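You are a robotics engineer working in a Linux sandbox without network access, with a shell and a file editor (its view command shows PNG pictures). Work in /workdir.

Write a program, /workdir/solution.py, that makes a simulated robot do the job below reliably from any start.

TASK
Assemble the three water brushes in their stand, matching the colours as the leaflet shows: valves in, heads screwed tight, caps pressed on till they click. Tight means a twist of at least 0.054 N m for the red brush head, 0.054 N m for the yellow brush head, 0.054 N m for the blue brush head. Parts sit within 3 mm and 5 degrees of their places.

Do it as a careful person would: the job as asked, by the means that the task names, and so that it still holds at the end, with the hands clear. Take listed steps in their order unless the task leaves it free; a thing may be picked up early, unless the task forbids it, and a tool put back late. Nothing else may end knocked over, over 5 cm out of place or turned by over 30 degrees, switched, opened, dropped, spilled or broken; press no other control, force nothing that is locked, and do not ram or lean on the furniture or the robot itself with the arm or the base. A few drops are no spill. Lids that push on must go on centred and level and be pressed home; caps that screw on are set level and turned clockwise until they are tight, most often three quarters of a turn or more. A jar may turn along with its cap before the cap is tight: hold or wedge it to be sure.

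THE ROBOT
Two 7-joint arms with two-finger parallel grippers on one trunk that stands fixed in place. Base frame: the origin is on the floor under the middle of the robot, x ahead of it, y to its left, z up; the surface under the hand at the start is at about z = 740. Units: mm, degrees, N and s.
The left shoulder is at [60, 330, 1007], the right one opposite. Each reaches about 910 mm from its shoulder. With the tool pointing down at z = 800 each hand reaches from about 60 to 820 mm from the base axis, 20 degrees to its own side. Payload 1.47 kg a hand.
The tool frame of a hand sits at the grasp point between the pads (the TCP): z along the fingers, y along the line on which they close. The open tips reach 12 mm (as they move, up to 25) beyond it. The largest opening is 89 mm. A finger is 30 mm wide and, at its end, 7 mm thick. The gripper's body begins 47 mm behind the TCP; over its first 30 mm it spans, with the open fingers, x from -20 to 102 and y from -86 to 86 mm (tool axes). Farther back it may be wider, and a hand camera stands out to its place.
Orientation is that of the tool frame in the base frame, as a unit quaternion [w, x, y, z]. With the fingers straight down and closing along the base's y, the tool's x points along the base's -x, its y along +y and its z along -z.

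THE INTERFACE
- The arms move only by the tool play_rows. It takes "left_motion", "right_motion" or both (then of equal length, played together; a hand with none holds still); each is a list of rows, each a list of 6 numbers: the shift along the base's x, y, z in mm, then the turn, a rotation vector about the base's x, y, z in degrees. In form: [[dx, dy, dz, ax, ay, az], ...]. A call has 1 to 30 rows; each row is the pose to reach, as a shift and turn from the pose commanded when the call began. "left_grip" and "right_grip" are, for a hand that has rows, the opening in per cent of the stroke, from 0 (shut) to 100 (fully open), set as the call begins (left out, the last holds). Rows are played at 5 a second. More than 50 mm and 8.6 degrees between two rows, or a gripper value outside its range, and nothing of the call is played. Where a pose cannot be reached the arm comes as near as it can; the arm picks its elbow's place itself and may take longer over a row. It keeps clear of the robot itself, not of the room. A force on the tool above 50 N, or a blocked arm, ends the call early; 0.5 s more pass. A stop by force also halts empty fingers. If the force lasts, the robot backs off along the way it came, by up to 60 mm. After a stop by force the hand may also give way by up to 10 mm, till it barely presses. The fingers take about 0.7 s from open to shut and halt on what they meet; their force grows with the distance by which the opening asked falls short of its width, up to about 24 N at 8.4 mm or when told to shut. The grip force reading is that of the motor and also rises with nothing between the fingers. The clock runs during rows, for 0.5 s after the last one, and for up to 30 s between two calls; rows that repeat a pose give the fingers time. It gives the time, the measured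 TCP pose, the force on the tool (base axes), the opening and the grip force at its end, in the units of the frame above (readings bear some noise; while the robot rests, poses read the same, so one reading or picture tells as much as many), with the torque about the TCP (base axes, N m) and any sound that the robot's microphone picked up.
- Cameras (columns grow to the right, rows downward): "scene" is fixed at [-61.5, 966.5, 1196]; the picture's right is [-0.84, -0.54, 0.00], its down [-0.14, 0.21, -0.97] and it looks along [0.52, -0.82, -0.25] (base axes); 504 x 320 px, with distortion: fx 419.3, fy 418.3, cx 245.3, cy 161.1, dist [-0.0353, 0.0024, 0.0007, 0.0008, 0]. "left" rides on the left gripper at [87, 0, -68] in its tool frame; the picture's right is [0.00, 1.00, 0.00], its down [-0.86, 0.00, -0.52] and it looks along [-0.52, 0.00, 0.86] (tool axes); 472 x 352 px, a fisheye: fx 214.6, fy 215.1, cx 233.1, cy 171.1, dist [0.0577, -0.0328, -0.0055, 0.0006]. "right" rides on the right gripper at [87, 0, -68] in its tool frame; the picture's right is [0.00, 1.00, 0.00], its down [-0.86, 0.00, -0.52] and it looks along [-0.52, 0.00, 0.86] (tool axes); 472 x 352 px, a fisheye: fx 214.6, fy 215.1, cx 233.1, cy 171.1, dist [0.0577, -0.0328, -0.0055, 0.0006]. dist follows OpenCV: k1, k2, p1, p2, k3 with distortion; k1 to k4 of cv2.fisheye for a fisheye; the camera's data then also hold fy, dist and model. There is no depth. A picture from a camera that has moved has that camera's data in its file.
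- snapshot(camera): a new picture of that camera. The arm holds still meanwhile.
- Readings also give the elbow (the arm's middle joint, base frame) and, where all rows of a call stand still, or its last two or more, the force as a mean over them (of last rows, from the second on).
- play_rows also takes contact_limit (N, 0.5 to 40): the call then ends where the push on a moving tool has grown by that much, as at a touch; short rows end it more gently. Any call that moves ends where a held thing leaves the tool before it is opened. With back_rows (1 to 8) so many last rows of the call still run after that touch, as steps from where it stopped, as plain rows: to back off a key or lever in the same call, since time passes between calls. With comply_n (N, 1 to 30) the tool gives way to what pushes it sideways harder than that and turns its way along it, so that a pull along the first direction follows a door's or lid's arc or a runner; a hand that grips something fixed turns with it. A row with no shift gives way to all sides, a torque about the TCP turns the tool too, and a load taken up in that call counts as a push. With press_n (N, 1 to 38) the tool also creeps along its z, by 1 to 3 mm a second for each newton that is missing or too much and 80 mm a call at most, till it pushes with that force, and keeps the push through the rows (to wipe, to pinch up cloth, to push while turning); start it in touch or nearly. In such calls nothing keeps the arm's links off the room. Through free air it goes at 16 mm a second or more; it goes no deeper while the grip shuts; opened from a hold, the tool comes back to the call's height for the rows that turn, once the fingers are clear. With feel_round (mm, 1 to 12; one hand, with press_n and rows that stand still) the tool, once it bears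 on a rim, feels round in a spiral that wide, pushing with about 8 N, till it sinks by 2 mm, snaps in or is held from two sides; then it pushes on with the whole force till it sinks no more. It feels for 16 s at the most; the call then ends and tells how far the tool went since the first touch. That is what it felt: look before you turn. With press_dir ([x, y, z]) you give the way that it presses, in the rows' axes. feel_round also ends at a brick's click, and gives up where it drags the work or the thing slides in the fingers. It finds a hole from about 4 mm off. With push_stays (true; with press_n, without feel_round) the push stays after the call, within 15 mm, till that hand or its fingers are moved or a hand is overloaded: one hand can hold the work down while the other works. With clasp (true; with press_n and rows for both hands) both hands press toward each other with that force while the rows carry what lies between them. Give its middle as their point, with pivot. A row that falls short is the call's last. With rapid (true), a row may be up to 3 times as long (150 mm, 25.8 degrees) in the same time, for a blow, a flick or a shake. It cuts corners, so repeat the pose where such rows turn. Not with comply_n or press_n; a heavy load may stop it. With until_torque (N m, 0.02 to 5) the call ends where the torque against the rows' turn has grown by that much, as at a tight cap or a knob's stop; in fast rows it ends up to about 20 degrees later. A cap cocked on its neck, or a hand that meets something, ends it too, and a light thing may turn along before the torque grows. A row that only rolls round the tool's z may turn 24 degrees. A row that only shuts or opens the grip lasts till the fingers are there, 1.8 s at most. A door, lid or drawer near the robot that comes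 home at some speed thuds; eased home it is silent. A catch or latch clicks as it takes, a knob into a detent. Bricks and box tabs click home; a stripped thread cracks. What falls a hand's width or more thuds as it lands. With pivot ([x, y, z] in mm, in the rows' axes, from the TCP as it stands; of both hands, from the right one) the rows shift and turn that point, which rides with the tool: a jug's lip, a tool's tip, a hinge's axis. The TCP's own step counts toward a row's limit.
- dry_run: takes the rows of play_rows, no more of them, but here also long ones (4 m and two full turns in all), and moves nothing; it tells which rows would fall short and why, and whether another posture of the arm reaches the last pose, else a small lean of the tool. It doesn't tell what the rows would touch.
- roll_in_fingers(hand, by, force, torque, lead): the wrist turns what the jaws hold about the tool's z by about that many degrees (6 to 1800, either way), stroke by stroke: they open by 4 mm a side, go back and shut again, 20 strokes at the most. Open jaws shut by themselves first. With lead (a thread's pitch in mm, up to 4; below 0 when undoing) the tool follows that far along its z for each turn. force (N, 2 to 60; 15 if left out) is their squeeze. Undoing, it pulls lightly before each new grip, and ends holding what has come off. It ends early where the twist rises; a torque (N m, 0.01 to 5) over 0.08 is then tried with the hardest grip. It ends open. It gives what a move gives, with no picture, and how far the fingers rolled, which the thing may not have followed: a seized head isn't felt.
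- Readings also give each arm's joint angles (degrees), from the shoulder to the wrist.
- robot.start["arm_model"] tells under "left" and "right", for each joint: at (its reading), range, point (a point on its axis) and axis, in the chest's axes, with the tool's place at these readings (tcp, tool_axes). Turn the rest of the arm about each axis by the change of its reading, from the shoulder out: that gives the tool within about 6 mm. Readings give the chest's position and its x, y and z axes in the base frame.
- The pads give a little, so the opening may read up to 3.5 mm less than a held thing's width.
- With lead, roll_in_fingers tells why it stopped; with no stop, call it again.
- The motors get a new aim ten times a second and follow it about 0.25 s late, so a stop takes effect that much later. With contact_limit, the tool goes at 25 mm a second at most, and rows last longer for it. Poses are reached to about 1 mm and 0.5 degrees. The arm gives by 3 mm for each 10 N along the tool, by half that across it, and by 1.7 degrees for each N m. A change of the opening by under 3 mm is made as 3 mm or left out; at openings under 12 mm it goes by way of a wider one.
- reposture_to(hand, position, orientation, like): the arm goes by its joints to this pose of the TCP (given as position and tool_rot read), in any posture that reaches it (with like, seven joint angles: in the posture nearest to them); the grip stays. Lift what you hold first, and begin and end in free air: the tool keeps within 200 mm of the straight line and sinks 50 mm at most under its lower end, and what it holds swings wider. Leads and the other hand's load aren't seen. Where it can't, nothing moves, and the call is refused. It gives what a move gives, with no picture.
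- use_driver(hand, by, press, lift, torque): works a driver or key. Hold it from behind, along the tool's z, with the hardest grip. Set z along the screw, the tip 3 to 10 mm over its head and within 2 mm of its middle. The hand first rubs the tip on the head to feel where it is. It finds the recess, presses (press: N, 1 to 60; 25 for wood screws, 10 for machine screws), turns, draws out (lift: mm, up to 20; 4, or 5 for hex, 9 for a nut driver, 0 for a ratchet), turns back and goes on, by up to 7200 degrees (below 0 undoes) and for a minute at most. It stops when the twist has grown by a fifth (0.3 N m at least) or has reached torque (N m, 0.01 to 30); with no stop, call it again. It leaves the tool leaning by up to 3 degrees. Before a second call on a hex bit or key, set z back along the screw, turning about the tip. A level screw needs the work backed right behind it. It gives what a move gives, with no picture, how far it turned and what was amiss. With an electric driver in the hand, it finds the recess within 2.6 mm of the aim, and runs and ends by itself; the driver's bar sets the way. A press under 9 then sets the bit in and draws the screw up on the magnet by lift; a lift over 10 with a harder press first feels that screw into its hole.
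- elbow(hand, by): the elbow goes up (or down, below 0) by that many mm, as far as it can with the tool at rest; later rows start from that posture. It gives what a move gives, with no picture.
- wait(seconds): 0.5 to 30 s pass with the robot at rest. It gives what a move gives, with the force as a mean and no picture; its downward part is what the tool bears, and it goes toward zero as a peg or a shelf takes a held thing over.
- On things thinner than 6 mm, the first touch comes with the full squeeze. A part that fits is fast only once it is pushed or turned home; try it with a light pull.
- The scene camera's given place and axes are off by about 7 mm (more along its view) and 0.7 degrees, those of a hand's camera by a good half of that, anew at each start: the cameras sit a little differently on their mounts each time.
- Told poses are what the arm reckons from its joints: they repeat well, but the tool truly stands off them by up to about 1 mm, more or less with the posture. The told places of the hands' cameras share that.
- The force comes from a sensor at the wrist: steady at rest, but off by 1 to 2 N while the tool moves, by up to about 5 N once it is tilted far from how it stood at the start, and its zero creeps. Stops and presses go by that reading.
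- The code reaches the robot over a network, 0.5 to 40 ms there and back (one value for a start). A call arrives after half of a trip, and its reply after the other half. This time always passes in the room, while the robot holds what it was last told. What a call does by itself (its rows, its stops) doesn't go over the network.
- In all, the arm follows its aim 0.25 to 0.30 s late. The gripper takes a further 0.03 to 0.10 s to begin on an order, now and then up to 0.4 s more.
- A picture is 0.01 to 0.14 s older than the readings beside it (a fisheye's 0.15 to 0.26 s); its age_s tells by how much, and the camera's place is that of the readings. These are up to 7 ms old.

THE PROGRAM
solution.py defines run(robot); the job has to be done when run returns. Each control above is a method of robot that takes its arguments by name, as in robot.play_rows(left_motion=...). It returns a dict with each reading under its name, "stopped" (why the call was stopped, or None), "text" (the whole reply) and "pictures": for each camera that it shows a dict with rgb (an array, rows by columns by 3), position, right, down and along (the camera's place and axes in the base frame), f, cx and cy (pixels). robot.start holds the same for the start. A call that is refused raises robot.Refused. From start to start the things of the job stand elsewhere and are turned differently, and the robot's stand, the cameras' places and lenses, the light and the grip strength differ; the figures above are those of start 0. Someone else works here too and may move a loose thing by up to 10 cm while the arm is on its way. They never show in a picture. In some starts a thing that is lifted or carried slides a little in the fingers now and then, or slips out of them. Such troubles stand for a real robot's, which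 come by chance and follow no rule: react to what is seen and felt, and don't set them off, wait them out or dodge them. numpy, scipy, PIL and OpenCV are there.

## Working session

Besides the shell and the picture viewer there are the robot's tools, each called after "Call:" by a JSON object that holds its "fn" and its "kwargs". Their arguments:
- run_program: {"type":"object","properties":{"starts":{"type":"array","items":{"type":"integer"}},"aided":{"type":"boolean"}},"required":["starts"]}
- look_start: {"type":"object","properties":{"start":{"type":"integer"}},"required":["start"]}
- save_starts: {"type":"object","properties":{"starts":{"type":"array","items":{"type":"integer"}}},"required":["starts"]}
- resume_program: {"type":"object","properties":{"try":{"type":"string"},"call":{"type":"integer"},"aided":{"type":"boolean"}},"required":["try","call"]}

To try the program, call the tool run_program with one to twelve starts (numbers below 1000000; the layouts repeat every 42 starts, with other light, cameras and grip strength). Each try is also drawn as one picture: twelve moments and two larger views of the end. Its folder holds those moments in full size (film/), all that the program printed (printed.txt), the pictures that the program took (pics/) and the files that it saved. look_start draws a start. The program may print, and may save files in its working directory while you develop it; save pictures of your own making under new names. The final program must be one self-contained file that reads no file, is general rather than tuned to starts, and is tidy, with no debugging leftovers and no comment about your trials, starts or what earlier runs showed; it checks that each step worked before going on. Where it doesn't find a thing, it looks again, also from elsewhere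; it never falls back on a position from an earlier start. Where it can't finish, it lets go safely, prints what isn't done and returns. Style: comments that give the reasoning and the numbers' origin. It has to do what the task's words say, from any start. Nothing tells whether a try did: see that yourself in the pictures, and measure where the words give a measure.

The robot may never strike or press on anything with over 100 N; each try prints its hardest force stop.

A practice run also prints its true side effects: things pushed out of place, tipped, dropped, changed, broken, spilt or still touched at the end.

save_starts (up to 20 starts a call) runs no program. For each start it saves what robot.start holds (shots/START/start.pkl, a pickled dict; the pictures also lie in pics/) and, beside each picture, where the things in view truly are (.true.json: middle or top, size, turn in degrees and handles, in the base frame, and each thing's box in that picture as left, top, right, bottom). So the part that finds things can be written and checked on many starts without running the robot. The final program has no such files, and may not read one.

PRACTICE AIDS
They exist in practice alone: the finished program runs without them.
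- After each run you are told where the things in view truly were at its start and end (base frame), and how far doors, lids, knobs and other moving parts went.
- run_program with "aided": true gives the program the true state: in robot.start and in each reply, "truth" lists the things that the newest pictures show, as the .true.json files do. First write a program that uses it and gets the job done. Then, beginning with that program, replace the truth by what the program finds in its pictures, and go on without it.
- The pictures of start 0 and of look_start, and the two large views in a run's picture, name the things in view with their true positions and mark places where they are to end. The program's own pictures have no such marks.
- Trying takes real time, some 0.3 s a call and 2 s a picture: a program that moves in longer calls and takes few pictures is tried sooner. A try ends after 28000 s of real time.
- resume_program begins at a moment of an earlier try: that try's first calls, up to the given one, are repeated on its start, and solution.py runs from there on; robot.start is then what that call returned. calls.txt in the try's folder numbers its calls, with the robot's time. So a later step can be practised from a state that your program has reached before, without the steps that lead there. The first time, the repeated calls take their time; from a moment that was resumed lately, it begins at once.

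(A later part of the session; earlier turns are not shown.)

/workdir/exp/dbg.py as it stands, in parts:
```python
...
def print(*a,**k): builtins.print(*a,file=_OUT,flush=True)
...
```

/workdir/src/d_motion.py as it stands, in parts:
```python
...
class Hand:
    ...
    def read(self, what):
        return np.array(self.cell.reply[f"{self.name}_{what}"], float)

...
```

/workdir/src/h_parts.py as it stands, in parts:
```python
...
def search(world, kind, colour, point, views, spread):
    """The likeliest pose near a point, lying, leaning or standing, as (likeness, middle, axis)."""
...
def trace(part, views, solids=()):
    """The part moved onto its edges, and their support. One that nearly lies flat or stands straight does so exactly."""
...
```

Call:
{"fn": "run_program", "kwargs": {"starts": [0,1,2,3,4,5], "aided": true}}

```text
start 0: the program ran to its end; ended at 1267 s after 763 calls; force stops 0; side effects: none; picture: runs/020_start0/film.png
truly, at the start (base frame, mm): water brush stand middle [542.0, -48.0, 758.0], turned 104.0 degrees; red water brush barrel middle [566.0, 134.0, 768.0], turned -97.0 degrees; yellow water brush barrel middle [581.0, 257.0, 768.0], turned -97.0 degrees; flow valve middle [705.0, 276.0, 760.0], turned -31.0 degrees; blue water brush barrel middle [573.0, 195.0, 768.0], turned -97.0 degrees; flow valve middle [599.0, 286.0, 760.0], turned 6.0 degrees; red brush head middle [792.0, -296.0, 750.0], turned 172.0 degrees; red brush cap middle [767.0, -206.0, 750.0], turned 8.0 degrees; yellow brush head middle [622.0, -375.0, 759.0], turned -170.0 degrees; yellow brush cap middle [757.0, -360.0, 750.0], turned 3.0 degrees; blue brush head middle [540.0, -208.0, 758.0], turned -10.0 degrees; blue brush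 cap middle [636.0, -252.0, 759.0], turned 88.0 degrees; water brush parts board middle [635.0, -280.0, 748.0], turned -90.0 degrees; water brush parts board middle [602.0, 192.0, 751.0], turned -97.0 degrees
truly, at the end (base frame, mm): water brush stand middle [542.0, -48.0, 758.0], turned 104.0 degrees; red water brush barrel middle [552.0, -103.0, 799.0], turned -78.0 degrees; flow valve middle [524.0, 5.0, 851.0], turned -109.0 degrees; yellow water brush barrel middle [538.0, -49.0, 799.0], turned -77.0 degrees; flow valve middle [552.0, -103.0, 851.0], turned 37.0 degrees; blue water brush barrel middle [524.0, 5.0, 799.0], turned -78.0 degrees; flow valve middle [537.0, -49.0, 851.0], turned 22.0 degrees; red brush head middle [552.0, -103.0, 867.0], turned 124.0 degrees; red brush cap middle [552.0, -103.0, 891.0], turned 76.0 degrees; yellow brush head middle [538.0, -49.0, 868.0], turned -124.0 degrees; yellow brush cap middle [538.0, -49.0, 890.0], turned -51.0 degrees; blue brush head middle [524.0, 5.0, 870.0], turned -108.0 degrees; blue brush cap middle [524.0, 5.0, 890.0], turned -158.0 degrees; red painting shirt middle [562.0, -587.0, 762.0], its own corners (two of the hem, then the upper outer ends) [[542.0, -629.0, 741.0], [577.0, -594.0, 762.0], [496.0, -671.0, 743.0], [637.0, -619.0, 741.0]], the middle of its top edge [484.0, -487.0, 744.0], 24% lying open; water brush parts board middle [635.0, -280.0, 748.0], turned -90.0 degrees
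12 fast; clock 1267.0 real 2136 cpu 182

start 1: the program ran to its end; ended at 1987 s after 1242 calls; force stops 0; side effects: none; picture: runs/020_start1/film.png
truly, at the start (base frame, mm): water brush stand middle [536.0, 79.0, 758.0], turned 8.0 degrees; red water brush barrel middle [611.0, 216.0, 768.0], turned -88.0 degrees; flow valve middle [697.0, 388.0, 751.0], turned 130.0 degrees; yellow water brush barrel middle [606.0, 340.0, 768.0], turned -88.0 degrees; flow valve middle [729.0, 186.0, 760.0], turned 179.0 degrees; blue water brush barrel middle [608.0, 278.0, 768.0], turned -88.0 degrees; flow valve middle [667.0, 182.0, 760.0], turned -101.0 degrees; red brush head middle [575.0, -238.0, 778.0], turned 36.0 degrees; red brush cap middle [679.0, -341.0, 750.0], turned 95.0 degrees; yellow brush head middle [684.0, -116.0, 759.0], turned 175.0 degrees; yellow brush cap middle [611.0, -161.0, 759.0], turned 111.0 degrees; blue brush head middle [751.0, -188.0, 749.0], turned 1.0 degrees; blue brush cap middle [639.0, -200.0, 759.0], turned 114.0 degrees; red painting shirt middle [562.0, -487.0, 762.0], its own corners (two of the hem, then the upper outer ends) [[542.0, -529.0, 741.0], [577.0, -494.0, 762.0], [496.0, -571.0, 743.0], [637.0, -519.0, 741.0]], the middle of its top edge [484.0, -387.0, 744.0], 24% lying open; water brush parts board middle [637.0, 279.0, 751.0], turned -88.0 degrees
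truly, at the end (base frame, mm): water brush stand middle [536.0, 79.0, 758.0], turned 8.0 degrees; red water brush barrel middle [480.0, 75.0, 799.0], turned -172.0 degrees; yellow water brush barrel middle [535.0, 83.0, 799.0], turned -174.0 degrees; blue water brush barrel middle [591.0, 91.0, 799.0], turned -174.0 degrees; flow valve middle [480.0, 75.0, 851.0], turned -138.0 degrees; red brush head middle [577.0, -238.0, 778.0], turned 35.0 degrees; red brush cap middle [679.0, -341.0, 750.0], turned 95.0 degrees; yellow brush head middle [535.0, 83.0, 868.0], turned -109.0 degrees; yellow brush cap middle [535.0, 83.0, 890.0], turned -159.0 degrees; blue brush head middle [591.0, 91.0, 870.0], turned 32.0 degrees; blue brush cap middle [591.0, 91.0, 891.0], turned -89.0 degrees; red painting shirt middle [562.0, -487.0, 762.0], its own corners (two of the hem, then the upper outer ends) [[542.0, -529.0, 741.0], [577.0, -494.0, 762.0], [496.0, -571.0, 743.0], [637.0, -519.0, 741.0]], the middle of its top edge [484.0, -387.0, 744.0], 24% lying open; water brush parts board middle [637.0, 279.0, 751.0], turned -88.0 degrees
10 fast; clock 1986.8 real 2966 cpu 348

start 2: the program ran to its end; ended at 1308 s after 789 calls; force stops 0; side effects: none; picture: runs/020_start2/film.png
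truly, at the start (base frame, mm): water brush stand middle [587.0, 39.0, 758.0], turned 16.0 degrees; red water brush barrel middle [614.0, 166.0, 768.0], turned -88.0 degrees; flow valve middle [536.0, 218.0, 751.0], turned -56.0 degrees; yellow water brush barrel middle [610.0, 290.0, 768.0], turned -88.0 degrees; flow valve middle [728.0, 327.0, 760.0], turned 50.0 degrees; blue water brush barrel middle [612.0, 228.0, 768.0], turned -88.0 degrees; flow valve middle [609.0, 134.0, 760.0], turned -82.0 degrees; red brush head middle [652.0, -277.0, 758.0], turned 152.0 degrees; red brush cap middle [771.0, -253.0, 750.0], turned 168.0 degrees; yellow brush head middle [787.0, -328.0, 750.0], turned -50.0 degrees; yellow brush cap middle [538.0, -148.0, 759.0], turned 5.0 degrees; blue brush head middle [686.0, -364.0, 750.0], turned 146.0 degrees; blue brush cap middle [536.0, -321.0, 758.0], turned 104.0 degrees; water brush parts board middle [641.0, 229.0, 751.0], turned -88.0 degrees; water brush parts board middle [627.0, -222.0, 748.0], turned -85.0 degrees
truly, at the end (base frame, mm): water brush stand middle [587.0, 39.0, 758.0], turned 16.0 degrees; red water brush barrel middle [532.0, 28.0, 799.0], turned -167.0 degrees; yellow water brush barrel middle [586.0, 43.0, 799.0], turned -167.0 degrees; blue water brush barrel middle [640.0, 58.0, 799.0], turned -167.0 degrees; red brush head middle [532.0, 28.0, 867.0], turned -139.0 degrees; red brush cap middle [532.0, 28.0, 890.0], turned 72.0 degrees; yellow brush head middle [586.0, 43.0, 868.0], turned -26.0 degrees; yellow brush cap middle [586.0, 43.0, 890.0], turned -149.0 degrees; blue brush head middle [640.0, 58.0, 870.0], turned -150.0 degrees; blue brush cap middle [640.0, 58.0, 890.0], turned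 -115.0 degrees; red painting shirt middle [562.0, -537.0, 762.0], its own corners (two of the hem, then the upper outer ends) [[542.0, -579.0, 741.0], [577.0, -544.0, 762.0], [496.0, -621.0, 743.0], [637.0, -569.0, 741.0]], the middle of its top edge [484.0, -437.0, 744.0], 24% lying open
12 fast; clock 1307.8 real 2105 cpu 179

start 3: the program ran to its end; ended at 1843 s after 1185 calls; force stops 1, the hardest at 56 N; side effects: none; picture: runs/020_start3/film.png
truly, at the start (base frame, mm): water brush stand middle [532.0, -1.0, 758.0], turned 67.0 degrees; red water brush barrel middle [606.0, 168.0, 768.0], turned -90.0 degrees; flow valve middle [680.0, 125.0, 751.0], turned -142.0 degrees; yellow water brush barrel middle [606.0, 292.0, 768.0], turned -90.0 degrees; blue water brush barrel middle [606.0, 230.0, 768.0], turned -90.0 degrees; flow valve middle [615.0, 138.0, 760.0], turned 101.0 degrees; red brush head middle [642.0, -354.0, 750.0], turned 7.0 degrees; red brush cap middle [663.0, -300.0, 759.0], turned -148.0 degrees; yellow brush head middle [555.0, -221.0, 759.0], turned -12.0 degrees; yellow brush cap middle [670.0, -127.0, 758.0], turned -15.0 degrees; blue brush head middle [452.0, -331.0, 750.0], turned -148.0 degrees; blue brush cap middle [648.0, -216.0, 759.0], turned -74.0 degrees; water brush parts board middle [635.0, 230.0, 751.0], turned -90.0 degrees; water brush parts board middle [635.0, -230.0, 748.0], turned -90.0 degrees
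truly, at the end (base frame, mm): water brush stand middle [542.0, 0.0, 758.0], turned 74.0 degrees; red water brush barrel middle [522.0, -52.0, 799.0], turned -106.0 degrees; flow valve middle [538.0, 1.0, 851.0], turned 27.0 degrees; yellow water brush barrel middle [538.0, 1.0, 799.0], turned -106.0 degrees; flow valve middle [554.0, 55.0, 851.0], turned -90.0 degrees; blue water brush barrel middle [554.0, 55.0, 799.0], turned -108.0 degrees; flow valve middle [522.0, -52.0, 851.0], turned 48.0 degrees; red brush head middle [522.0, -52.0, 867.0], turned 43.0 degrees; red brush cap middle [522.0, -53.0, 890.0], turned -144.0 degrees; yellow brush head middle [538.0, 1.0, 868.0], turned -176.0 degrees; yellow brush cap middle [538.0, 1.0, 890.0], turned -173.0 degrees; blue brush head middle [554.0, 55.0, 870.0], turned -50.0 degrees; blue brush cap middle [554.0, 55.0, 890.0], turned 161.0 degrees; red painting shirt middle [562.0, -537.0, 762.0], its own corners (two of the hem, then the upper outer ends) [[542.0, -579.0, 741.0], [577.0, -544.0, 762.0], [496.0, -621.0, 743.0], [637.0, -569.0, 741.0]], the middle of its top edge [484.0, -437.0, 744.0], 24% lying open
12 fast; clock 1843.3 real 2814 cpu 293

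start 4: the program ran to its end; ended at 1355 s after 799 calls; force stops 0; side effects: none; picture: runs/020_start4/film.png
truly, at the start (base frame, mm): water brush stand middle [553.0, 67.0, 758.0], turned -54.0 degrees; red water brush barrel middle [618.0, 221.0, 768.0], turned -83.0 degrees; flow valve middle [801.0, 312.0, 746.0], turned -118.0 degrees; yellow water brush barrel middle [603.0, 344.0, 768.0], turned -83.0 degrees; flow valve middle [655.0, 450.0, 746.0], turned 166.0 degrees; blue water brush barrel middle [611.0, 283.0, 768.0], turned -83.0 degrees; flow valve middle [608.0, 253.0, 760.0], turned -169.0 degrees; red brush head middle [646.0, -9.0, 750.0], turned 92.0 degrees; red brush cap middle [660.0, -261.0, 759.0], turned 37.0 degrees; yellow brush head middle [718.0, -212.0, 759.0], turned 115.0 degrees; yellow brush cap middle [533.0, -164.0, 759.0], turned 147.0 degrees; blue brush head middle [729.0, -173.0, 758.0], turned -109.0 degrees; blue brush cap middle [723.0, -93.0, 759.0], turned -90.0 degrees; water brush parts board middle [635.0, -180.0, 748.0], turned -90.0 degrees; water brush parts board middle [639.0, 286.0, 751.0], turned -83.0 degrees
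truly, at the end (base frame, mm): water brush stand middle [553.0, 67.0, 758.0], turned -54.0 degrees; red water brush barrel middle [524.0, 115.0, 799.0], turned -56.0 degrees; flow valve middle [556.0, 70.0, 851.0], turned -8.0 degrees; yellow water brush barrel middle [556.0, 70.0, 799.0], turned -54.0 degrees; flow valve middle [524.0, 115.0, 851.0], turned 174.0 degrees; blue water brush barrel middle [589.0, 24.0, 799.0], turned -56.0 degrees; flow valve middle [589.0, 24.0, 851.0], turned -18.0 degrees; red brush head middle [524.0, 115.0, 867.0], turned 170.0 degrees; red brush cap middle [524.0, 115.0, 891.0], turned -149.0 degrees; yellow brush head middle [556.0, 70.0, 868.0], turned -145.0 degrees; yellow brush cap middle [556.0, 70.0, 890.0], turned -153.0 degrees; blue brush head middle [589.0, 24.0, 870.0], turned -130.0 degrees; blue brush cap middle [589.0, 24.0, 890.0], turned -114.0 degrees; red painting shirt middle [562.0, -487.0, 762.0], its own corners (two of the hem, then the upper outer ends) [[542.0, -529.0, 741.0], [577.0, -494.0, 762.0], [496.0, -571.0, 743.0], [637.0, -519.0, 741.0]], the middle of its top edge [484.0, -387.0, 744.0], 24% lying open; water brush parts board middle [639.0, 286.0, 751.0], turned -83.0 degrees
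12 fast; clock 1355.2 real 2265 cpu 199

start 5: the program ran to its end; ended at 1572 s after 979 calls; force stops 0; side effects: none; picture: runs/020_start5/film.png
truly, at the start (base frame, mm): water brush stand middle [646.0, 93.0, 758.0], turned -179.0 degrees; red water brush barrel middle [664.0, 212.0, 768.0], turned -90.0 degrees; flow valve middle [845.0, 206.0, 746.0], turned -33.0 degrees; yellow water brush barrel middle [663.0, 336.0, 768.0], turned -90.0 degrees; flow valve middle [632.0, 372.0, 760.0], turned -102.0 degrees; blue water brush barrel middle [663.0, 274.0, 768.0], turned -90.0 degrees; flow valve middle [665.0, 178.0, 760.0], turned -61.0 degrees; red brush head middle [717.0, -119.0, 758.0], turned -26.0 degrees; red brush cap middle [687.0, -71.0, 756.0], turned 31.0 degrees; yellow brush head middle [639.0, -57.0, 750.0], turned 60.0 degrees; yellow brush cap middle [815.0, -206.0, 750.0], turned -7.0 degrees; blue brush head middle [568.0, -124.0, 752.0], turned 142.0 degrees; blue brush cap middle [696.0, -172.0, 759.0], turned -32.0 degrees; red painting shirt middle [612.0, -487.0, 762.0], its own corners (two of the hem, then the upper outer ends) [[592.0, -529.0, 741.0], [626.0, -494.0, 762.0], [545.0, -571.0, 743.0], [686.0, -519.0, 741.0]], the middle of its top edge [534.0, -387.0, 744.0], 24% lying open
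truly, at the end (base frame, mm): water brush stand middle [646.0, 93.0, 758.0], turned -179.0 degrees; red water brush barrel middle [702.0, 89.0, 799.0], turned 178.0 degrees; flow valve middle [854.0, 200.0, 746.0], turned 147.0 degrees; yellow water brush barrel middle [646.0, 89.0, 799.0], turned 178.0 degrees; blue water brush barrel middle [591.0, 88.0, 799.0], turned -179.0 degrees; red brush head middle [702.0, 89.0, 867.0], turned -121.0 degrees; red brush cap middle [703.0, 89.0, 891.0], turned 158.0 degrees; yellow brush head middle [646.0, 89.0, 868.0], turned -24.0 degrees; yellow brush cap middle [646.0, 89.0, 890.0], turned 76.0 degrees; blue brush head middle [567.0, -124.0, 752.0], turned 141.0 degrees; blue brush cap middle [696.0, -172.0, 759.0], turned -32.0 degrees; red painting shirt middle [612.0, -487.0, 762.0], its own corners (two of the hem, then the upper outer ends) [[592.0, -529.0, 741.0], [626.0, -494.0, 762.0], [545.0, -571.0, 743.0], [686.0, -519.0, 741.0]], the middle of its top edge [534.0, -387.0, 744.0], 24% lying open
9 fast; clock 1571.8 real 2480 cpu 268
```

```bash
cd /workdir && cat > tools/tr.py <<'E'
#!/usr/bin/env python
# tr.py run [from_clock to_clock] : condensed trace ; with -e only troubles
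import sys,re
args=[a for a in sys.argv[1:] if a[0]!='-']; L=open(f'/workdir/runs/{args[0]}/trace.txt').read().split('\n')
lo,hi=(float(args[1]),float(args[2])) if len(args)>2 else (0,1e9); t=0; out=[]
for l in L:
    m=re.search(r't=([\d.]+)',l) or re.search(r'STOCK ([\d.]+)',l)
    if m: t=float(m.group(1))
    if not lo<=t<=hi: continue
    if '-e' in sys.argv:
        x=re.sub(r'^( \[[^\]]*\])+','',l)
        if x and (x[0].islower() or x.startswith(('LAY','END','Trace','Not')) or x.startswith('     > ') and 'heard: snap' not in x or 'False' in x and 'calib' in x): out.append(f'{t:.0f} '+x[:170].strip())
        elif x.startswith('STOCK') and t>130: out.append(f'{t:.0f} STOCK')
    else:
        l=re.sub(r'\s+',' ',l).strip(); l=re.sub(r'pic (\d+) \w+ t=[\d.]+',r'#\1',l).replace('[ ','[').replace('. ',' ').replace('.]',']')
        out.append(('\n' if l[:3].isupper() and l[0].isalpha() else '| ')+l[:420])
print(('\n' if '-e' in sys.argv else ' ').join(out))
E
chmod +x tools/tr.py; for s in 0 1 2 3 4 5; do echo "== $s"; tools/tr.py 020_start$s -e; done
```

```text
== 0
229 the left hand finds no clear way
234 the left hand finds no clear way
240 the left hand finds no clear way
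247 LAY yellow barrel t=247.1
320 STOCK
1186 LAY red cap t=1186.4
1255 END 1267.0 real 2136 cpu 182
== 1
399 the fingers find no hold on the valve
415 the valve doesn't look like one from near
476 STOCK
476 the right hand finds no clear way
566 STOCK
640 there is no valve in the blue brush
707 STOCK
742 the valve isn't between the fingers
810 STOCK
854 LAY valve t=854.0
1068 the red head isn't where it was
1094 STOCK
1150 no head is in sight
1242 STOCK
1242 no head is in sight
1312 STOCK
1312 no head is in sight
1384 STOCK
1384 no head is in sight
1457 STOCK
1457 no head is in sight
1532 STOCK
1532 no head is in sight
1607 STOCK
1607 no head is in sight
1678 STOCK
1678 no head is in sight
1753 STOCK
1753 no head is in sight
1829 STOCK
1829 no head is in sight
1974 Not done: red head, red cap
1974 END 1986.8 real 2966 cpu 348
== 2
422 the valve has moved
447 STOCK
470 the valve doesn't look like one from near
529 STOCK
558 the valve doesn't look like one from near
624 STOCK
1296 END 1307.8 real 2105 cpu 179
== 3
410 there is no valve in the yellow brush
441 STOCK
462 the valve doesn't look like one from near
526 STOCK
567 > play_rows 583.3 right hand out of reach, approached as far as the arm can: row 2 (row 2: the arm would meet the robot's body; short by 5.0 mm and 2.0 degrees)
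584 > play_rows 585.4 right hand out of reach, approached as far as the arm can: row 1 (row 1: the arm would meet the robot's body; short by 5.0 mm and 2.0 degrees)
627 the valve doesn't look like one from near
652 STOCK
670 the valve isn't where it was
732 STOCK
760 the valve doesn't look like one from near
821 STOCK
848 the valve doesn't look like one from near
909 STOCK
954 LAY valve t=954.1
981 the valve doesn't look like one from near
1042 STOCK
1440 > reposture_to 1444.7 stopped (right hand): the force on the tool passed its limit at 56 N (the readings are from after the stop); the commanded pose is now the meas
1440 the right hand was held up on its way
1833 END 1843.3 real 2814 cpu 293
== 4
170 the left hand finds no clear way
176 the left hand finds no clear way
183 the left hand finds no clear way
190 LAY yellow barrel t=189.6
264 STOCK
524 LAY valve t=524.1
619 the valve isn't where it was
646 STOCK
1344 END 1355.2 real 2265 cpu 199
== 5
119 LAY red barrel t=118.8
451 the valve isn't between the fingers
484 STOCK
513 the valve doesn't look like one from near
576 STOCK
603 the valve doesn't look like one from near
662 STOCK
692 the valve isn't where it was
751 STOCK
780 the fingers find no hold on the valve
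794 the fingers find no hold on the valve
855 STOCK
884 the valve isn't where it was
945 STOCK
978 the fingers find no hold on the valve
1002 the valve has moved
1061 STOCK
1088 the fingers find no hold on the valve
1489 > play_rows 1498.2 left hand out of reach, approached as far as the arm can: row 2 (row 2: the arm is stretched; short by 15.0 mm and 0.0 degrees)
1560 Not done: blue valve, blue head, blue cap
1560 END 1571.8 real 2480 cpu 268
```

```bash
cd /workdir && tools/tr.py 020_start0 | cut -c1-520
```

```text
| #0 | #1 | #2 | #3 | #4 | #5 | #6 | calib left True [-0.85 -0.95 -1.73] [0 0 0.09] | #7 | #8 | #9 | #10 | #11 | #12 | #13 | calib right True [4.52 0.32 6.64] [0 0 -0.01] 
STOCK 69.0 stand [538 -49 776] boards 2 clutter 20 ['blue cap [636 -251 759]', 'blue head [537 -225 759]', 'yellow head [619 -359 759]', 'yellow cap [757 -360 751]', 'red head [790 -311 750]', 'blue barrel [574 196 768]', 'red cap [766 -206 750]', 'valve [705 278 759]', 'valve [599 286 761]', 'red barrel [566 135 768]', 'yellow barrel [581 258 767]', 'valve [675 93 762]'] 
EXAMINE blue barrel left t=69.0 [574 196 768] | #14 | #15 | examined blue barrel [573.3 195.9 766.7] [0.99 -0.11 -0 ] err [0.3 0.9 -1.3] tilt 90/90 
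PICK blue barrel left t=94.7 pitch 70 side 1 tip [-5.25 52 ] open 29.0 merit 1.20 tilt 20 | #16 | pick fit 0.93 [520.9 201 766.8] | picked w 20.0 
PUT blue barrel blue t=107.3 | #17 | held 0.44 [-0.1 0.6 -0.6] 2.3 err [2.1 0.5 -0.6] tilt 2/0 | sight_brush fit 0.94 [539 -48.3 776 ] | #18 | held 0.62 [-0 0.8 -0.3] 1.6 err [1.2 0.6 -0.4] tilt 1/2 | sight_brush fit 0.92 [538.9 -48.2 776 ] | home [508.3 1.7 810.2] | touch feel_in lim 3 at [509 2.3 832.3] short [0.7 0.6 27.1] F [1.1 -0.1 -0.1] w 20.0 | in True 
PRESS barrel blue t=130.1 | #19 | sight_brush fit 0.96 [537.7 -48.8 776 ] | brush 0.63 [523.4 5.3 850 ] | over left [523.7 5.4 874.3] [('barrel', [524.0, 5.0, 799.0], 0)] | touch press lim 2 at [524.1 4.9 874.4] short [0.4 -0.5 5.1] F [0.1 -0.1 0.3] w 0.0 | touch press lim 6 at [524.6 5.4 874.4] short [0.9 0 15.1] F [0 -0.1 0.8] w 0.0 
EXAMINE red barrel left t=147.3 [566 135 769] | #20 | #21 | examined red barrel [565.5 134 767.8] [0.99 -0.12 0 ] err [-0.5 0 -0.2] tilt 90/90 
PICK red barrel left t=156.2 pitch 70 side 1 tip [-4.5 54 ] open 29.0 merit 1.21 tilt 20 | #22 | pick fit 0.85 [514.8 139.6 767.2] | picked w 20.0 
PUT red barrel red t=168.1 | #23 | held 0.43 [-0.1 0.4 -0.3] 1.0 err [1.2 1.7 -1 ] tilt 1/0 | sight_brush fit 0.98 [538.1 -47.2 776 ] | #24 | held 0.49 [-0.1 0 0.1] 0.1 err [1.3 1.6 -0.9] tilt 0/1 | sight_brush fit 0.94 [538.6 -47.9 776 ] | home [535.5 -106.5 811.2] | touch feel_in lim 3 at [535.8 -106.3 810 ] short [0.3 0.2 3.8] F [0.6 0.5 1.4] w 20.0 | in True 
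PRESS barrel red t=190.9 | #25 | sight_brush fit 0.97 [537.7 -49.1 776 ] | brush 0.67 [551.3 -102.8 850 ] | over left [551.8 -103.3 874.3] [('barrel', [552.0, -103.0, 799.0], 0)] | touch press lim 2 at [551.7 -103.5 874.3] short [-0.1 -0.2 5 ] F [0.2 0.3 0.8] w 0.0 | touch press lim 6 at [552.2 -103.6 874.3] short [0.4 -0.3 15 ] F [0.2 0.1 1 ] w 0.0 
EXAMINE yellow barrel left t=207.0 [580 258 767] | #26 | #27 | examined yellow barrel [580 257.4 767.7] [0.99 -0.12 0 ] err [-1 0.4 -0.3] tilt 90/90 
PICK yellow barrel left t=216.8 pitch 70 side 1 tip [-3 54] open 29.0 merit 1.21 tilt 20 | #28 | pick fit 0.89 [529.1 262.5 767.4] | picked w 20.0 
PUT yellow barrel yellow t=229.2 | the left hand finds no clear way 
PUT yellow barrel yellow t=233.6 | the left hand finds no clear way 
PUT yellow barrel yellow t=240.1 | the left hand finds no clear way 
LAY yellow barrel t=247.1 | touch lay_down lim 2 at [368.8 199.9 768.8] short [0.1 -0.1 6.9] F [-0.1 0.2 1.7] w 20.0 | #29 | #30 | #31 | #32 | #33 | #34 | #35 | #36 | #37 | #38 | #39 | #40 | #41 | #42 
STOCK 319.8 stand [538 -49 776] boards 2 clutter 19 ['blue head [537 -226 759]', 'blue cap [636 -252 760]', 'yellow barrel [379 198 747]', 'yellow head [619 -359 759]', 'red cap [767 -206 750]', 'red head [791 -311 749]', 'yellow cap [758 -360 750]', 'valve [674 93 761]', 'valve [705 277 761]', 'valve [599 286 762]'] 
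EXAMINE yellow barrel left t=319.8 [379 198 747] | #43 | #44 | examined yellow barrel [378.1 198 744.5] [-1 -0 -0] err [-0.9 -1 -2.5] tilt 90/90 
PICK yellow barrel left t=349.8 pitch 90 side 1 tip [-2.25 70 ] open 29.0 merit 1.01 tilt 0 | #45 | pick fit 0.93 [431 198.3 745.3] | picked w 20.0 
PUT yellow barrel yellow t=365.6 | #46 | held 0.12 [-0 -0 0] 0.1 err [4 3 1.6] tilt 0/0 | sight_brush fit 1.00 [537.7 -46.7 776 ] | #47 | held 0.36 [-0 0.8 -2 ] 1.7 err [2.5 2.2 -0.8] tilt 2/0 | sight_brush fit 0.72 [538.5 -46.9 776 ] | home [517.8 -52.5 820.6] | touch feel_in lim 3 at [518.1 -52.4 847.5] short [0.3 0.1 31.9] F [0.1 -0.3 0.3] w 20.0 | touch feel_in lim 3 at [516.8 -53.2 847.6] short [0.3 -0.4 32 ] F [0.4 -0.2 0.7] w 20.0 | touch feel_in lim 3 at [520.3 -51.4 844.2] short [1.1 0.7 28.6] F [2.5 0.4 -
PRESS barrel yellow t=400.1 | #48 | sight_brush fit 0.89 [537.4 -48.8 776 ] | brush 0.52 [537 -48.8 850 ] | over left [537.4 -48.8 874.3] [('barrel', [538.0, -49.0, 799.0], 0)] | touch press lim 2 at [537 -49.3 874.2] short [-0.4 -0.5 4.9] F [0.5 0.1 0.7] w 0.0 | touch press lim 6 at [537.3 -49.4 874.3] short [-0.1 -0.6 15 ] F [0.3 0.2 1 ] w 0.0 
EXAMINE valve left t=417.5 [705 277 761] | #49 | #50 | examined valve [704.6 277.2 761.9] [-0 -0 1] err [-0.4 1.2 -0.1] tilt 0/0 
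PICK valve left t=428.1 pitch 0 side 1 tip [0 11] open 20.4 merit 1.13 tilt 0 | #51 | pick fit 0.75 [704 277.3 748.7] | picked w 12.0 
PUT valve red t=447.2 | #52 | held 0.84 [-0 0 -0.2] 0.7 err [-0 0.4 0 ] tilt 1/0 | sight_brush fit 0.95 [537.3 -48.5 776 ] | brush 0.69 [550.7 -102.6 850 ] | #53 | held 0.91 [-0 0.1 -0.1] 0.7 err [0.7 1.3 -0.3] tilt 1/1 | sight_brush fit 0.96 [537.5 -48.5 776 ] | brush 0.61 [551.6 -102.8 849.9] | home [551.3 -102.5 875.6] | touch feel_in lim 3 at [551.7 -102.6 875.4] short [0.4 -0.1 4.8] F [0.2 -0.3 0.9] w 12.0 | in True 
PRESS valve red t=464.8 | #54 | sight_brush fit 0.98 [537.6 -48.8 776 ] | brush 0.83 [551.6 -103.5 850 ] | over left [551.5 -103.1 886.3] [('barrel', [552.0, -103.0, 799.0], 0), ('valve', [551.0, -104.0, 851.0], 0)] | touch press lim 2 at [551.8 -103.2 886.1] short [0.3 -0.1 4.8] F [0.6 -0.2 0.5] w 0.0 | touch press lim 6 at [552.1 -103.5 886 ] short [0.6 -0.4 14.7] F [0.7 0.2 1.2] w 0.0 
EXAMINE valve left t=477.6 [599 286 762] | #55 | #56 | examined valve [599.4 286.1 762.5] [0 0 1] err [0.4 0.1 0.5] tilt 0/0 
PICK valve left t=487.2 pitch 0 side 1 tip [6 11] open 20.4 merit 1.08 tilt 0 | #57 | pick fit 0.62 [599.1 285.6 749.3] | picked w 12.0 
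PUT valve yellow t=504.9 | #58 | held 0.80 [-0 0.2 -0.1] 0.7 err [0.5 0.3 0.6] tilt 1/0 | sight_brush fit 0.92 [537.6 -48.7 776 ] | brush 0.56 [537.3 -49 850 ] | #59 | held 0.63 [-0 -0.1 -0.2] 0.2 err [0.8 0.2 0.1] tilt 0/1 | sight_brush fit 0.94 [537.6 -48.6 776 ] | brush 0.48 [537.9 -48.7 850 ] | home [533.4 -44.1 876.2] | touch feel_in lim 3 at [533.9 -44.5 876.3] short [0.5 -0.4 5.1] F [0.5 0.1 0.9] w 12.0 | in True 
PRESS valve yellow t=522.0 | #60 | sight_brush fit 0.97 [537.4 -48.9 776 ] | brush 0.64 [537.5 -48.9 850 ] | over left [537.4 -48.9 886.3] [('barrel', [538.0, -49.0, 799.0], 0), ('valve', [538.0, -49.0, 851.0], 0)] | touch press lim 2 at [537.9 -49 886 ] short [0.5 -0.1 4.7] F [0.6 0.1 0.6] w 0.0 | touch press lim 6 at [538 -49.2 885.9] short [0.6 -0.3 14.6] F [0.4 0 1.3] w 0.0 
EXAMINE valve left t=535.1 [674 93 761] | #61 | #62 | examined valve [674.1 92.4 761.2] [0 -0 1] err [0.1 0.4 -0.8] tilt 0/0 
PICK valve left t=544.3 pitch 0 side 1 tip [-9 11] open 20.4 merit 1.06 tilt 0 | #63 | pick fit 0.69 [673.9 92.6 748.3] | picked w 11.5 
PUT valve blue t=561.7 | #64 | held 0.85 [-0 0.5 0.4] 0.4 err [0.6 0.4 -0.4] tilt 0/0 | sight_brush fit 0.89 [537.6 -48.9 776 ] | brush 0.69 [522.8 5 850 ] | #65 | held 0.95 [-0 0.3 0.1] 0.6 err [0 1.1 -0.1] tilt 1/1 | sight_brush fit 0.92 [537.7 -48.5 776 ] | brush 0.67 [523.9 5.6 849.9] | home [531.5 1.1 876.2] | touch feel_in lim 3 at [532.2 0.7 875.6] short [0.7 -0.4 4.4] F [0.2 -0.1 0.8] w 11.5 | in True 
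PRESS valve blue t=579.0 | #66 | sight_brush fit 0.94 [537.6 -48.8 776 ] | brush 0.74 [523.8 5 849.9] | over left [523.4 5.4 886.3] [('valve', [524.0, 5.0, 851.0], 0), ('barrel', [524.0, 5.0, 799.0], 0)] | touch press lim 2 at [523.8 5.2 886.2] short [0.4 -0.2 4.9] F [0.4 -0.2 1 ] w 0.0 | touch press lim 6 at [524 5.1 886.2] short [0.6 -0.3 14.9] F [0.5 0.1 1.3] w 0.0 
EXAMINE yellow head right t=591.9 [619 -359 759] | #67 | #68 | examined yellow head [619 -359.1 759.1] [0.17 -0.98 -0 ] err [-0.1 -0.6 0.1] tilt 90/90 
PICK yellow head right t=607.7 pitch 70 side 1 tip [-2.25 12 ] open 29.0 merit 1.27 tilt 20 | #69 | pick fit 0.89 [616.6 -346 758.7] | picked w 19.5 
PUT yellow head yellow t=622.7 | #70 | held 0.67 [-0 -0 -0.25] 0.2 err [0.2 -0 -0.2] tilt 1/1 | sight_brush fit 1.00 [537.5 -48.9 776 ] | brush 0.92 [537.6 -49.1 850 ] | #71 | held 0.58 [-0 0.3 -0.15] 0.5 err [-0.4 0.5 -0.3] tilt 0/0 | sight_brush fit 1.00 [537.4 -49 776 ] | brush 0.74 [537.3 -49.2 850.1] | home [518.6 -59.8 864.5] | touch feel_in lim 3 at [519.3 -59.8 870.3] short [0.7 -0 10.7] F [-0.2 -0.8 0.8] w 19.5 | in True 
SCREW yellow t=645.4 | #72 | sight_brush fit 1.00 [538.1 -48.4 776 ] | brush 0.78 [538 -48.4 850 ] | over right [538.1 -48.4 872.6] [('barrel', [538.0, -49.0, 799.0], 0), ('valve', [538.0, -48.0, 851.0], 0), ('head', [538.0, -49.0, 874.0], 0)] | [100 0.00] [100 0.00] [100 -0.01] [100 -0.01] [100 -0.01] [100! -0.02] [-83 -0.01] [-80 -0.01] [-77 0.05] [-74 0.07] [-71 0.08] [-68 0.09] [-65 0.11]EXAMINE red head right t=729.7 [791 -311 749] | #73 | #74 | examined red head [790.3 -311 749.9] [0.13 0.99 0 ] err [0.4 0.6 
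PICK red head right t=740.3 pitch 90 side 1 tip [-2.25 12 ] open 29.0 merit 1.00 tilt 12 | #75 | pick fit 0.73 [788.8 -324.3 750 ] | picked w 19.2 
PUT red head red t=755.1 | #76 | held 0.65 [-0 0.1 -0.15] 1.0 err [0.2 0.5 0.9] tilt 1/0 | sight_brush fit 0.00 [538.1 -48.4 776 ] | brush 0.90 [551.4 -103.4 850 ] | #77 | held 0.57 [-0 0.1 -0.25] 0.4 err [0.8 0.4 0.1] tilt 0/1 | sight_brush fit 1.00 [537.8 -49.2 776 ] | brush 0.79 [551.2 -103.6 849.9] | home [531.9 -114.4 856 ] | touch feel_in lim 3 at [531.8 -114.4 856.3] short [-0.1 0 5.3] F [-0.4 -0.9 1.8] w 19.2 | in True 
SCREW red t=793.3 | #78 | sight_brush fit 0.88 [538 -48.6 776 ] | brush 0.83 [553.3 -102.5 850 ] | over right [552 -102.8 872.6] [('barrel', [552.0, -103.0, 799.0], 0), ('valve', [552.0, -103.0, 851.0], 0), ('head', [552.0, -103.0, 873.0], 0)] | [100 0.00] [100 -0.01] [100 0.00] [100 0.00] [100 0.00] [100! -0.01] [-83 -0.01] [-80 -0.01] [-77 0.05] [-74 0.09] [-71 0.09] [-68 0.15]EXAMINE blue head right t=876.8 [537 -226 759] | #79 | #80 | examined blue head [537.3 -225.6 758.6] [0.18 0.98 -0 ] err [0.6 0.3 0.6] til
PICK blue head right t=892.0 pitch 90 side 1 tip [-5.25 12 ] open 29.0 merit 0.98 tilt 22 | #81 | pick fit 0.77 [534.6 -238.5 758.9] | picked w 19.5 
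PUT blue head blue t=913.0 | #82 | held 0.64 [0 0.1 0.05] 0.9 err [-0.3 -0 0.3] tilt 1/0 | sight_brush fit 1.00 [537.1 -48.9 776 ] | brush 0.77 [522.9 5.2 849.9] | #83 | held 0.66 [-0 -0.1 0.05] 0.3 err [0.2 0.5 0.1] tilt 0/1 | sight_brush fit 1.00 [536.9 -49 776 ] | brush 0.68 [523.5 5 849.8] | home [509.3 -8.8 855.7] | touch feel_in lim 3 at [509.9 -8.3 861.7] short [0.6 0.5 11 ] F [0.1 -0.6 2.3] w 19.2 | touch feel_in lim 6 at [509.6 -7.9 861.6] short [0.3 0.9 7.9] F [-0.1 -0.7 2.8] w 19.2 | in True 
SCREW blue t=936.4 | #84 | sight_brush fit 1.00 [538 -48.8 776 ] | brush 0.74 [523.3 5.1 850 ] | over right [524.1 5.5 872.6] [('valve', [523.0, 6.0, 851.0], 0), ('barrel', [524.0, 5.0, 799.0], 0), ('head', [524.0, 5.0, 876.0], 0)] | [100 0.00] [100 0.00] [100 0.00] [100 0.01] [100 0.00] [100! -0.05] [-88 -0.01] [-85 0.00] [-82 0.00] [-79 0.08] [-76 0.09] [-73 0.09] [-70 0.15]EXAMINE blue cap right t=1014.7 [636 -252 760] | #85 | #86 | examined blue cap [636.1 -251.5 759.2] [1 -0.03 0 ] err [0.1 0.5 0.2] tilt 90/90
PICK blue cap right t=1025.9 pitch 70 side 1 tip [-1.5 28 ] open 28.0 merit 1.29 tilt 20 | #87 | pick fit 0.80 [611.6 -250.9 759.4] | picked w 19.2 
PUT blue cap blue t=1042.9 | #88 | held 0.60 [-0 -0.3 0.2] 0.6 err [0.1 -0.8 0 ] tilt 1/0 | sight_brush fit 1.00 [537.8 -49.3 776 ] | brush 0.76 [524.6 5 850 ] | #89 | held 0.56 [-0 -0.1 0 ] 0.0 err [-0.7 0.3 0.5] tilt 0/1 | sight_brush fit 1.00 [537.8 -49.1 776 ] | brush 0.77 [524 5.2 850 ] | home [504.6 -5.8 900.9] | touch feel_in lim 3 at [504.8 -5.3 902.3] short [0.2 0.5 6.4] F [-0.4 -0.6 2.2] w 19.2 | in True 
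PRESS cap blue t=1073.4 | #90 | sight_brush fit 1.00 [538 -48.6 776 ] | brush 0.67 [523.3 4.9 850 ] | over right [524 5.6 938.3] [('valve', [524.0, 5.0, 851.0], 0), ('barrel', [524.0, 5.0, 799.0], 0), ('head', [524.0, 5.0, 870.0], 0), ('cap', [524.0, 5.0, 891.0], 0)] | touch press lim 2 at [524.2 6 939.9] short [0.2 0.4 6.6] F [0 -0.1 1.5] w 0.0 | > play_rows 1088.0 heard: snap | stopped in row 15 (right hand): touch | touch press lim 14 at [525.6 6.5 939.1] short [1.6 0.9 15.8] F [-0.4 0 1.9] w 0.0 
EXAMINE yellow cap right t=1088.9 [757 -361 749] | #91 | #92 | examined yellow cap [757.6 -360.6 749.7] [-0.07 1 -0 ] err [0.6 -0.6 -0.3] tilt 90/90 
PICK yellow cap right t=1098.3 pitch 70 side 1 tip [-1.5 28 ] open 23.0 merit 1.11 tilt 20 | #93 | pick fit 0.64 [760.1 -384.8 749.7] | picked w 19.2 
PUT yellow cap yellow t=1112.2 | #94 | held 0.51 [-0 0.3 -0.2] 0.3 err [0.3 -0.3 0 ] tilt 1/1 | sight_brush fit 1.00 [538 -49.2 776 ] | brush 0.79 [538.5 -48.8 850 ] | #95 | held 0.50 [-0 0.1 -0.1] 0.0 err [0.1 -0.2 -0.2] tilt 0/0 | sight_brush fit 1.00 [538 -49.2 776 ] | brush 0.69 [538.1 -48.8 850 ] | home [519 -59.5 902.1] | touch feel_in lim 3 at [519.2 -59.3 903.6] short [0.2 0.2 6.5] F [-0.3 -0.3 2 ] w 19.2 | in True 
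PRESS cap yellow t=1143.2 | #96 | sight_brush fit 1.00 [537.9 -48.6 776 ] | brush 0.65 [536.9 -49.3 850 ] | over right [537.9 -48.6 938.3] [('barrel', [538.0, -49.0, 799.0], 0), ('valve', [537.0, -49.0, 851.0], 0), ('head', [538.0, -49.0, 868.0], 0), ('cap', [538.0, -49.0, 891.0], 0)] | touch press lim 2 at [538.3 -49 940.1] short [0.4 -0.4 6.8] F [0.1 0 1.3] w 0.0 | > play_rows 1159.9 heard: snap | stopped in row 14 (right hand): touch | touch press lim 14 at [540.5 -47.2 939.1] short [2.6 1.4 15.8] F [-0.3 -0.2 2
EXAMINE red cap right t=1160.8 [767 -206 750] | #97 | #98 | examined red cap [766.6 -205.6 749.8] [0.15 -0.99 0 ] err [-0.4 0.4 -0.2] tilt 90/90 
PICK red cap right t=1170.5 pitch 90 side 1 tip [0.75 18 ] open 28.0 merit 0.76 tilt 22 | #99 | pick fit 0.72 [763.5 -181.1 749.9] | picked w 18.5 
LAY red cap t=1186.4 | touch lay_down lim 2 at [426.5 -159.8 775.9] short [0.1 0.2 6.5] F [0 0.1 0.6] w 18.5 
EXAMINE red cap right t=1202.1 [420 -160 750] | #100 | #101 | examined red cap [420.3 -157.2 749.6] [-1 -0 -0] err [0.3 -0.2 -0.4] tilt 90/90 
PICK red cap right t=1210.3 pitch 70 side 1 tip [-1.5 28 ] open 28.0 merit 1.29 tilt 20 | #102 | pick fit 0.77 [444.7 -156.9 749.6] | picked w 19.2 
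PUT red cap red t=1223.9 | #103 | held 0.45 [0 0.3 -0.2] 0.3 err [0.7 -0.1 0.5] tilt 0/0 | sight_brush fit 1.00 [537.8 -48.5 776 ] | brush 0.73 [552.2 -102.9 850 ] | #104 | held 0.53 [-0 -0 0] 0.1 err [-0 -0.3 0.1] tilt 0/0 | sight_brush fit 1.00 [537.8 -48.4 776 ] | brush 0.77 [552 -103 850] | home [533.7 -113.4 902.1] | touch feel_in lim 3 at [533.5 -113.2 903.4] short [-0.2 0.2 6.3] F [-0.1 -0.5 2.4] w 19.2 | in True | > play_rows 1245.7 heard: snap 
PRESS cap red t=1248.0 | #105 | sight_brush fit 0.85 [538 -48.5 776 ] | brush 0.80 [550.8 -103.3 850 ] | over right [551.9 -102.7 938.3] [('barrel', [552.0, -103.0, 799.0], 0), ('valve', [552.0, -103.0, 851.0], 0), ('head', [552.0, -103.0, 867.0], 0), ('cap', [552.0, -103.0, 891.0], 0)] | touch press lim 2 at [552 -103 940] short [0.1 -0.3 6.7] F [0 0.2 1.1] w 0.0 | touch press lim 14 at [553.1 -103.2 939.8] short [1.2 -0.5 16.5] F [-0.3 0.1 2.7] w 0.0 | All three brushes are assembled. 
END 1267.0 real 2136 cpu 182 | 
```

```bash
cd /workdir && for s in 0 1 2 3 4 5; do echo "== $s"; tools/tr.py 020_start$s | grep -E "^(PUT \w+ cap|PRESS cap)" | sed -E 's/\| #[0-9]+ //g; s/\| (held|sight_brush fit|brush) [^|]*//g; s/\| stopped in[^|]*//; s/\[\(.*\(.cap., (\[[^]]*\]).*\)\]/cap \1/; s/ w [0-9.]+//g; s/touch (feel_in|press) //g' | cut -c1-330; done; grep -n -B6 -A3 "1245.7" runs/020_start0/calls.txt | cut -c1-250
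```

```text
== 0
PUT blue cap blue t=1042.9 | home [504.6 -5.8 900.9] | lim 3 at [504.8 -5.3 902.3] short [0.2 0.5 6.4] F [-0.4 -0.6 2.2] | in True 
PRESS cap blue t=1073.4 | over right [524 5.6 938.3] cap [524.0, 5.0, 891.0] | lim 2 at [524.2 6 939.9] short [0.2 0.4 6.6] F [0 -0.1 1.5] | > play_rows 1088.0 heard: snap | lim 14 at [525.6 6.5 939.1] short [1.6 0.9 15.8] F [-0.4 0 1.9] 
PUT yellow cap yellow t=1112.2 | home [519 -59.5 902.1] | lim 3 at [519.2 -59.3 903.6] short [0.2 0.2 6.5] F [-0.3 -0.3 2 ] | in True 
PRESS cap yellow t=1143.2 | over right [537.9 -48.6 938.3] cap [538.0, -49.0, 891.0] | lim 2 at [538.3 -49 940.1] short [0.4 -0.4 6.8] F [0.1 0 1.3] | > play_rows 1159.9 heard: snap | lim 14 at [540.5 -47.2 939.1] short [2.6 1.4 15.8] F [-0.3 -0.2 2 ] 
PUT red cap red t=1223.9 | home [533.7 -113.4 902.1] | lim 3 at [533.5 -113.2 903.4] short [-0.2 0.2 6.3] F [-0.1 -0.5 2.4] | in True | > play_rows 1245.7 heard: snap 
PRESS cap red t=1248.0 | over right [551.9 -102.7 938.3] cap [552.0, -103.0, 891.0] | lim 2 at [552 -103 940] short [0.1 -0.3 6.7] F [0 0.2 1.1] | lim 14 at [553.1 -103.2 939.8] short [1.2 -0.5 16.5] F [-0.3 0.1 2.7] | All three brushes are assembled. 
== 1
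PUT blue cap blue t=1871.9 | home [583.9 72.5 902.5] | lim 3 at [584.8 71.6 904.9] short [0.9 -0.9 7.4] F [-0.7 0.9 1.8] | in True 
PRESS cap blue t=1899.3 | over right [590.3 90.8 938.3] cap [591.0, 91.0, 891.0] | > play_rows 1909.6 heard: snap | lim 2 at [590.3 91.2 940.3] short [-0 0.4 7 ] F [-0.4 0.4 0.4] | lim 14 at [590.6 91.2 940.3] short [0.3 0.4 17 ] F [-0.4 0 1.7] 
PUT yellow cap yellow t=1939.0 | home [520.6 70.3 902 ] | lim 3 at [521.1 70.7 903.7] short [0.5 0.4 6.7] F [-1 -0.2 1.7] | in True 
PRESS cap yellow t=1966.0 | over right [534.8 83.4 938.3] cap [536.0, 83.0, 891.0] | lim 2 at [535 84.1 940.2] short [0.2 0.7 6.9] F [-0.8 0 1.4] | > play_rows 1982.0 heard: snap | lim 14 at [537.3 85.5 939.3] short [2.5 2.1 16 ] F [-0.5 -0.3 1.8] | Not done: red head, red cap 
== 2
PUT blue cap blue t=1120.9 | home [634.2 36.9 902.3] | lim 3 at [634.7 37.9 903.2] short [0.5 1 5.9] F [-0.1 0.1 1.5] | in True 
PRESS cap blue t=1143.3 | over left [639.6 59.3 938.3] cap [640.0, 58.0, 891.0] | lim 2 at [640.1 59.1 940.1] short [0.5 -0.2 6.9] F [-0.1 0 1.2] | > play_rows 1161.2 heard: snap | lim 14 at [640.3 58.4 939.1] short [0.7 -0.9 15.9] F [0 -0.1 1.4] 
PUT yellow cap yellow t=1188.6 | home [564.7 36.7 901.7] | lim 3 at [564.9 36.6 903.2] short [0.2 -0.1 6.5] F [-0.5 0.4 1.3] | in True 
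PRESS cap yellow t=1221.0 | over right [585.1 43.4 938.3] cap [586.0, 43.0, 891.0] | lim 2 at [585.3 43.3 940 ] short [0.2 -0.1 6.8] F [-0.3 0 1.4] | > play_rows 1235.2 heard: snap | lim 14 at [585.6 43.9 938.6] short [0.5 0.5 15.4] F [-0.3 -0.2 1.9] 
PUT red cap red t=1260.3 | home [515.9 17.5 895.2] | lim 3 at [516.2 18 895.4] short [0.3 0.5 5.2] F [-0.6 0.1 1.3] | in True 
PRESS cap red t=1288.5 | over right [531.6 28.5 938.3] cap [532.0, 28.0, 891.0] | lim 2 at [532 28.5 939.7] short [0.4 -0 6.5] F [-0.4 -0.2 1.2] | > play_rows 1304.8 heard: snap | lim 14 at [532.8 29.5 938.8] short [1.2 1 15.6] F [-0.4 -0.3 1.7] | All three brushes are assembled. 
== 3
PUT yellow cap yellow t=1647.3 | home [517.1 -3.5 901.7] | lim 3 at [517.3 -3.6 935.6] short [0.2 -0.1 38.9] F [-0.8 -0.2 1.8] | lim 3 at [515.1 -3.3 919.7] short [-0.6 0.5 23 ] F [-1 -0.6 2 ] | lim 6 at [514.9 -3.2 903.8] short [-0.8 0.6 4.1] F [-2.2 -0.1 2.2] | in True 
PRESS cap yellow t=1682.6 | over right [537.7 2.3 938.3] cap [538.0, 2.0, 891.0] | lim 2 at [538.2 2.8 939.9] short [0.5 0.5 6.6] F [-0.8 -0.2 1.4] | > play_rows 1696.3 heard: snap | lim 14 at [539.1 3.2 938.7] short [1.4 0.9 15.4] F [-0.9 -0.2 2.5] 
PUT blue cap blue t=1726.0 | home [531.9 55.8 901.9] | lim 3 at [532.2 56 903.4] short [0.3 0.2 6.5] F [-1 -0.4 1.7] | in True 
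PRESS cap blue t=1753.3 | over right [553.4 56 938.3] cap [554.0, 55.0, 891.0] | lim 2 at [553.7 56.2 939.7] short [0.3 0.2 6.4] F [-0.9 -0.2 1.1] | > play_rows 1768.0 heard: snap | lim 14 at [554.4 56.9 938.7] short [1 0.9 15.4] F [-1.1 -0.2 1.3] 
PUT red cap red t=1799.0 | home [505.8 -68 899.5] | lim 3 at [506.5 -67.9 901 ] short [0.7 0.1 6.5] F [-0.6 -0.2 1.6] | in True 
PRESS cap red t=1825.2 | over right [522 -51.9 938.3] cap [522.0, -52.0, 891.0] | lim 2 at [522.6 -52.2 939.9] short [0.6 -0.3 6.6] F [-0.6 -0.2 1.5] | > play_rows 1840.3 heard: snap | lim 14 at [523.1 -51.6 938.7] short [1.1 0.3 15.4] F [-1.1 -0.4 1.3] | All three brushes are assembled. 
== 4
PUT yellow cap yellow t=1163.5 | home [538.1 56.6 902.2] | lim 3 at [538.1 57.1 920.4] short [-0 0.5 23.2] F [-1.4 1.3 1.9] | in True 
PRESS cap yellow t=1189.0 | over right [555.7 72.2 938.3] cap [556.0, 70.0, 891.0] | lim 2 at [555.9 72.1 940 ] short [0.2 -0.1 6.7] F [-0.1 -0.7 0.3] | > play_rows 1205.0 heard: snap | lim 14 at [556.7 72.4 938.9] short [1 0.2 15.6] F [0.1 -0.4 0.7] 
PUT red cap red t=1235.8 | home [506.2 102.5 901.7] | lim 3 at [506.7 102.8 903.5] short [0.5 0.3 6.8] F [-1.7 1 1.8] | in True 
PRESS cap red t=1263.7 | over right [523.5 117.5 938.3] cap [524.0, 115.0, 891.0] | > play_rows 1274.8 heard: snap | lim 2 at [523.7 117.5 940.3] short [0.2 -0 7 ] F [0.2 -0.8 -0.4] | lim 14 at [524.6 118.3 940.1] short [1.1 0.8 16.8] F [-0.1 -1 0 ] 
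PUT blue cap blue t=1307.8 | home [578.5 11.5 895.4] | lim 3 at [579.1 12.1 896.7] short [0.6 0.6 6.3] F [-1.9 1.5 2.5] | in True 
PRESS cap blue t=1336.7 | over right [588.4 26.1 938.3] cap [589.0, 24.0, 891.0] | lim 2 at [589.1 26.1 940 ] short [0.7 -0 6.7] F [0.2 -0.8 0.5] | > play_rows 1351.7 heard: snap | lim 14 at [590.2 26.7 939 ] short [1.8 0.6 15.7] F [0 -1 0.9] | All three brushes are assembled. 
== 5
PUT red cap red t=1453.1 | home [691.4 70.9 902.4] | lim 3 at [692 71.3 902.9] short [0.6 0.4 5.5] F [0.5 -1 1 ] | in True | > play_rows 1476.1 heard: snap 
PRESS cap red t=1478.6 | over left [702.9 89.2 938.3] cap [702.0, 89.0, 891.0] | lim 2 at [702.9 88.8 940.4] short [0 -0.4 7.1] F [-0.6 -1.3 1.3] | lim 14 at [703.3 89.2 940.4] short [0.4 -0 17.1] F [-0.7 -1.3 1.5] | > play_rows 1498.2 left hand out of reach, approached as far as the arm can: row 2 (row 2: the arm is stretched; 
PUT yellow cap yellow t=1525.7 | home [625.9 76.8 899.2] | lim 3 at [626.3 76.9 900.3] short [0.4 0.1 6.1] F [0.2 -1.4 1 ] | in True 
PRESS cap yellow t=1550.2 | over left [646.5 88.3 938.3] cap [647.0, 89.0, 891.0] | lim 2 at [647 88.6 940.1] short [0.5 0.3 6.8] F [-0.7 -1.1 1.3] | > play_rows 1567.5 heard: snap | lim 14 at [647.3 88 939.2] short [0.8 -0.3 15.9] F [-0.7 -1.3 1.8] | Not done: blue valve, blue head, blue cap 
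739-739 1232.7 s play_rows
740-740 1235.7 s play_rows
741-741 1236.7 s wait
742-742 1236.8 s snapshot
743-743 1238.2 s play_rows
744-744 1244.8 s play_rows
745:745 1245.7 s play_rows
746-746 1246.9 s play_rows
747-747 1248.0 s play_rows
748-748 1249.1 s play_rows
```

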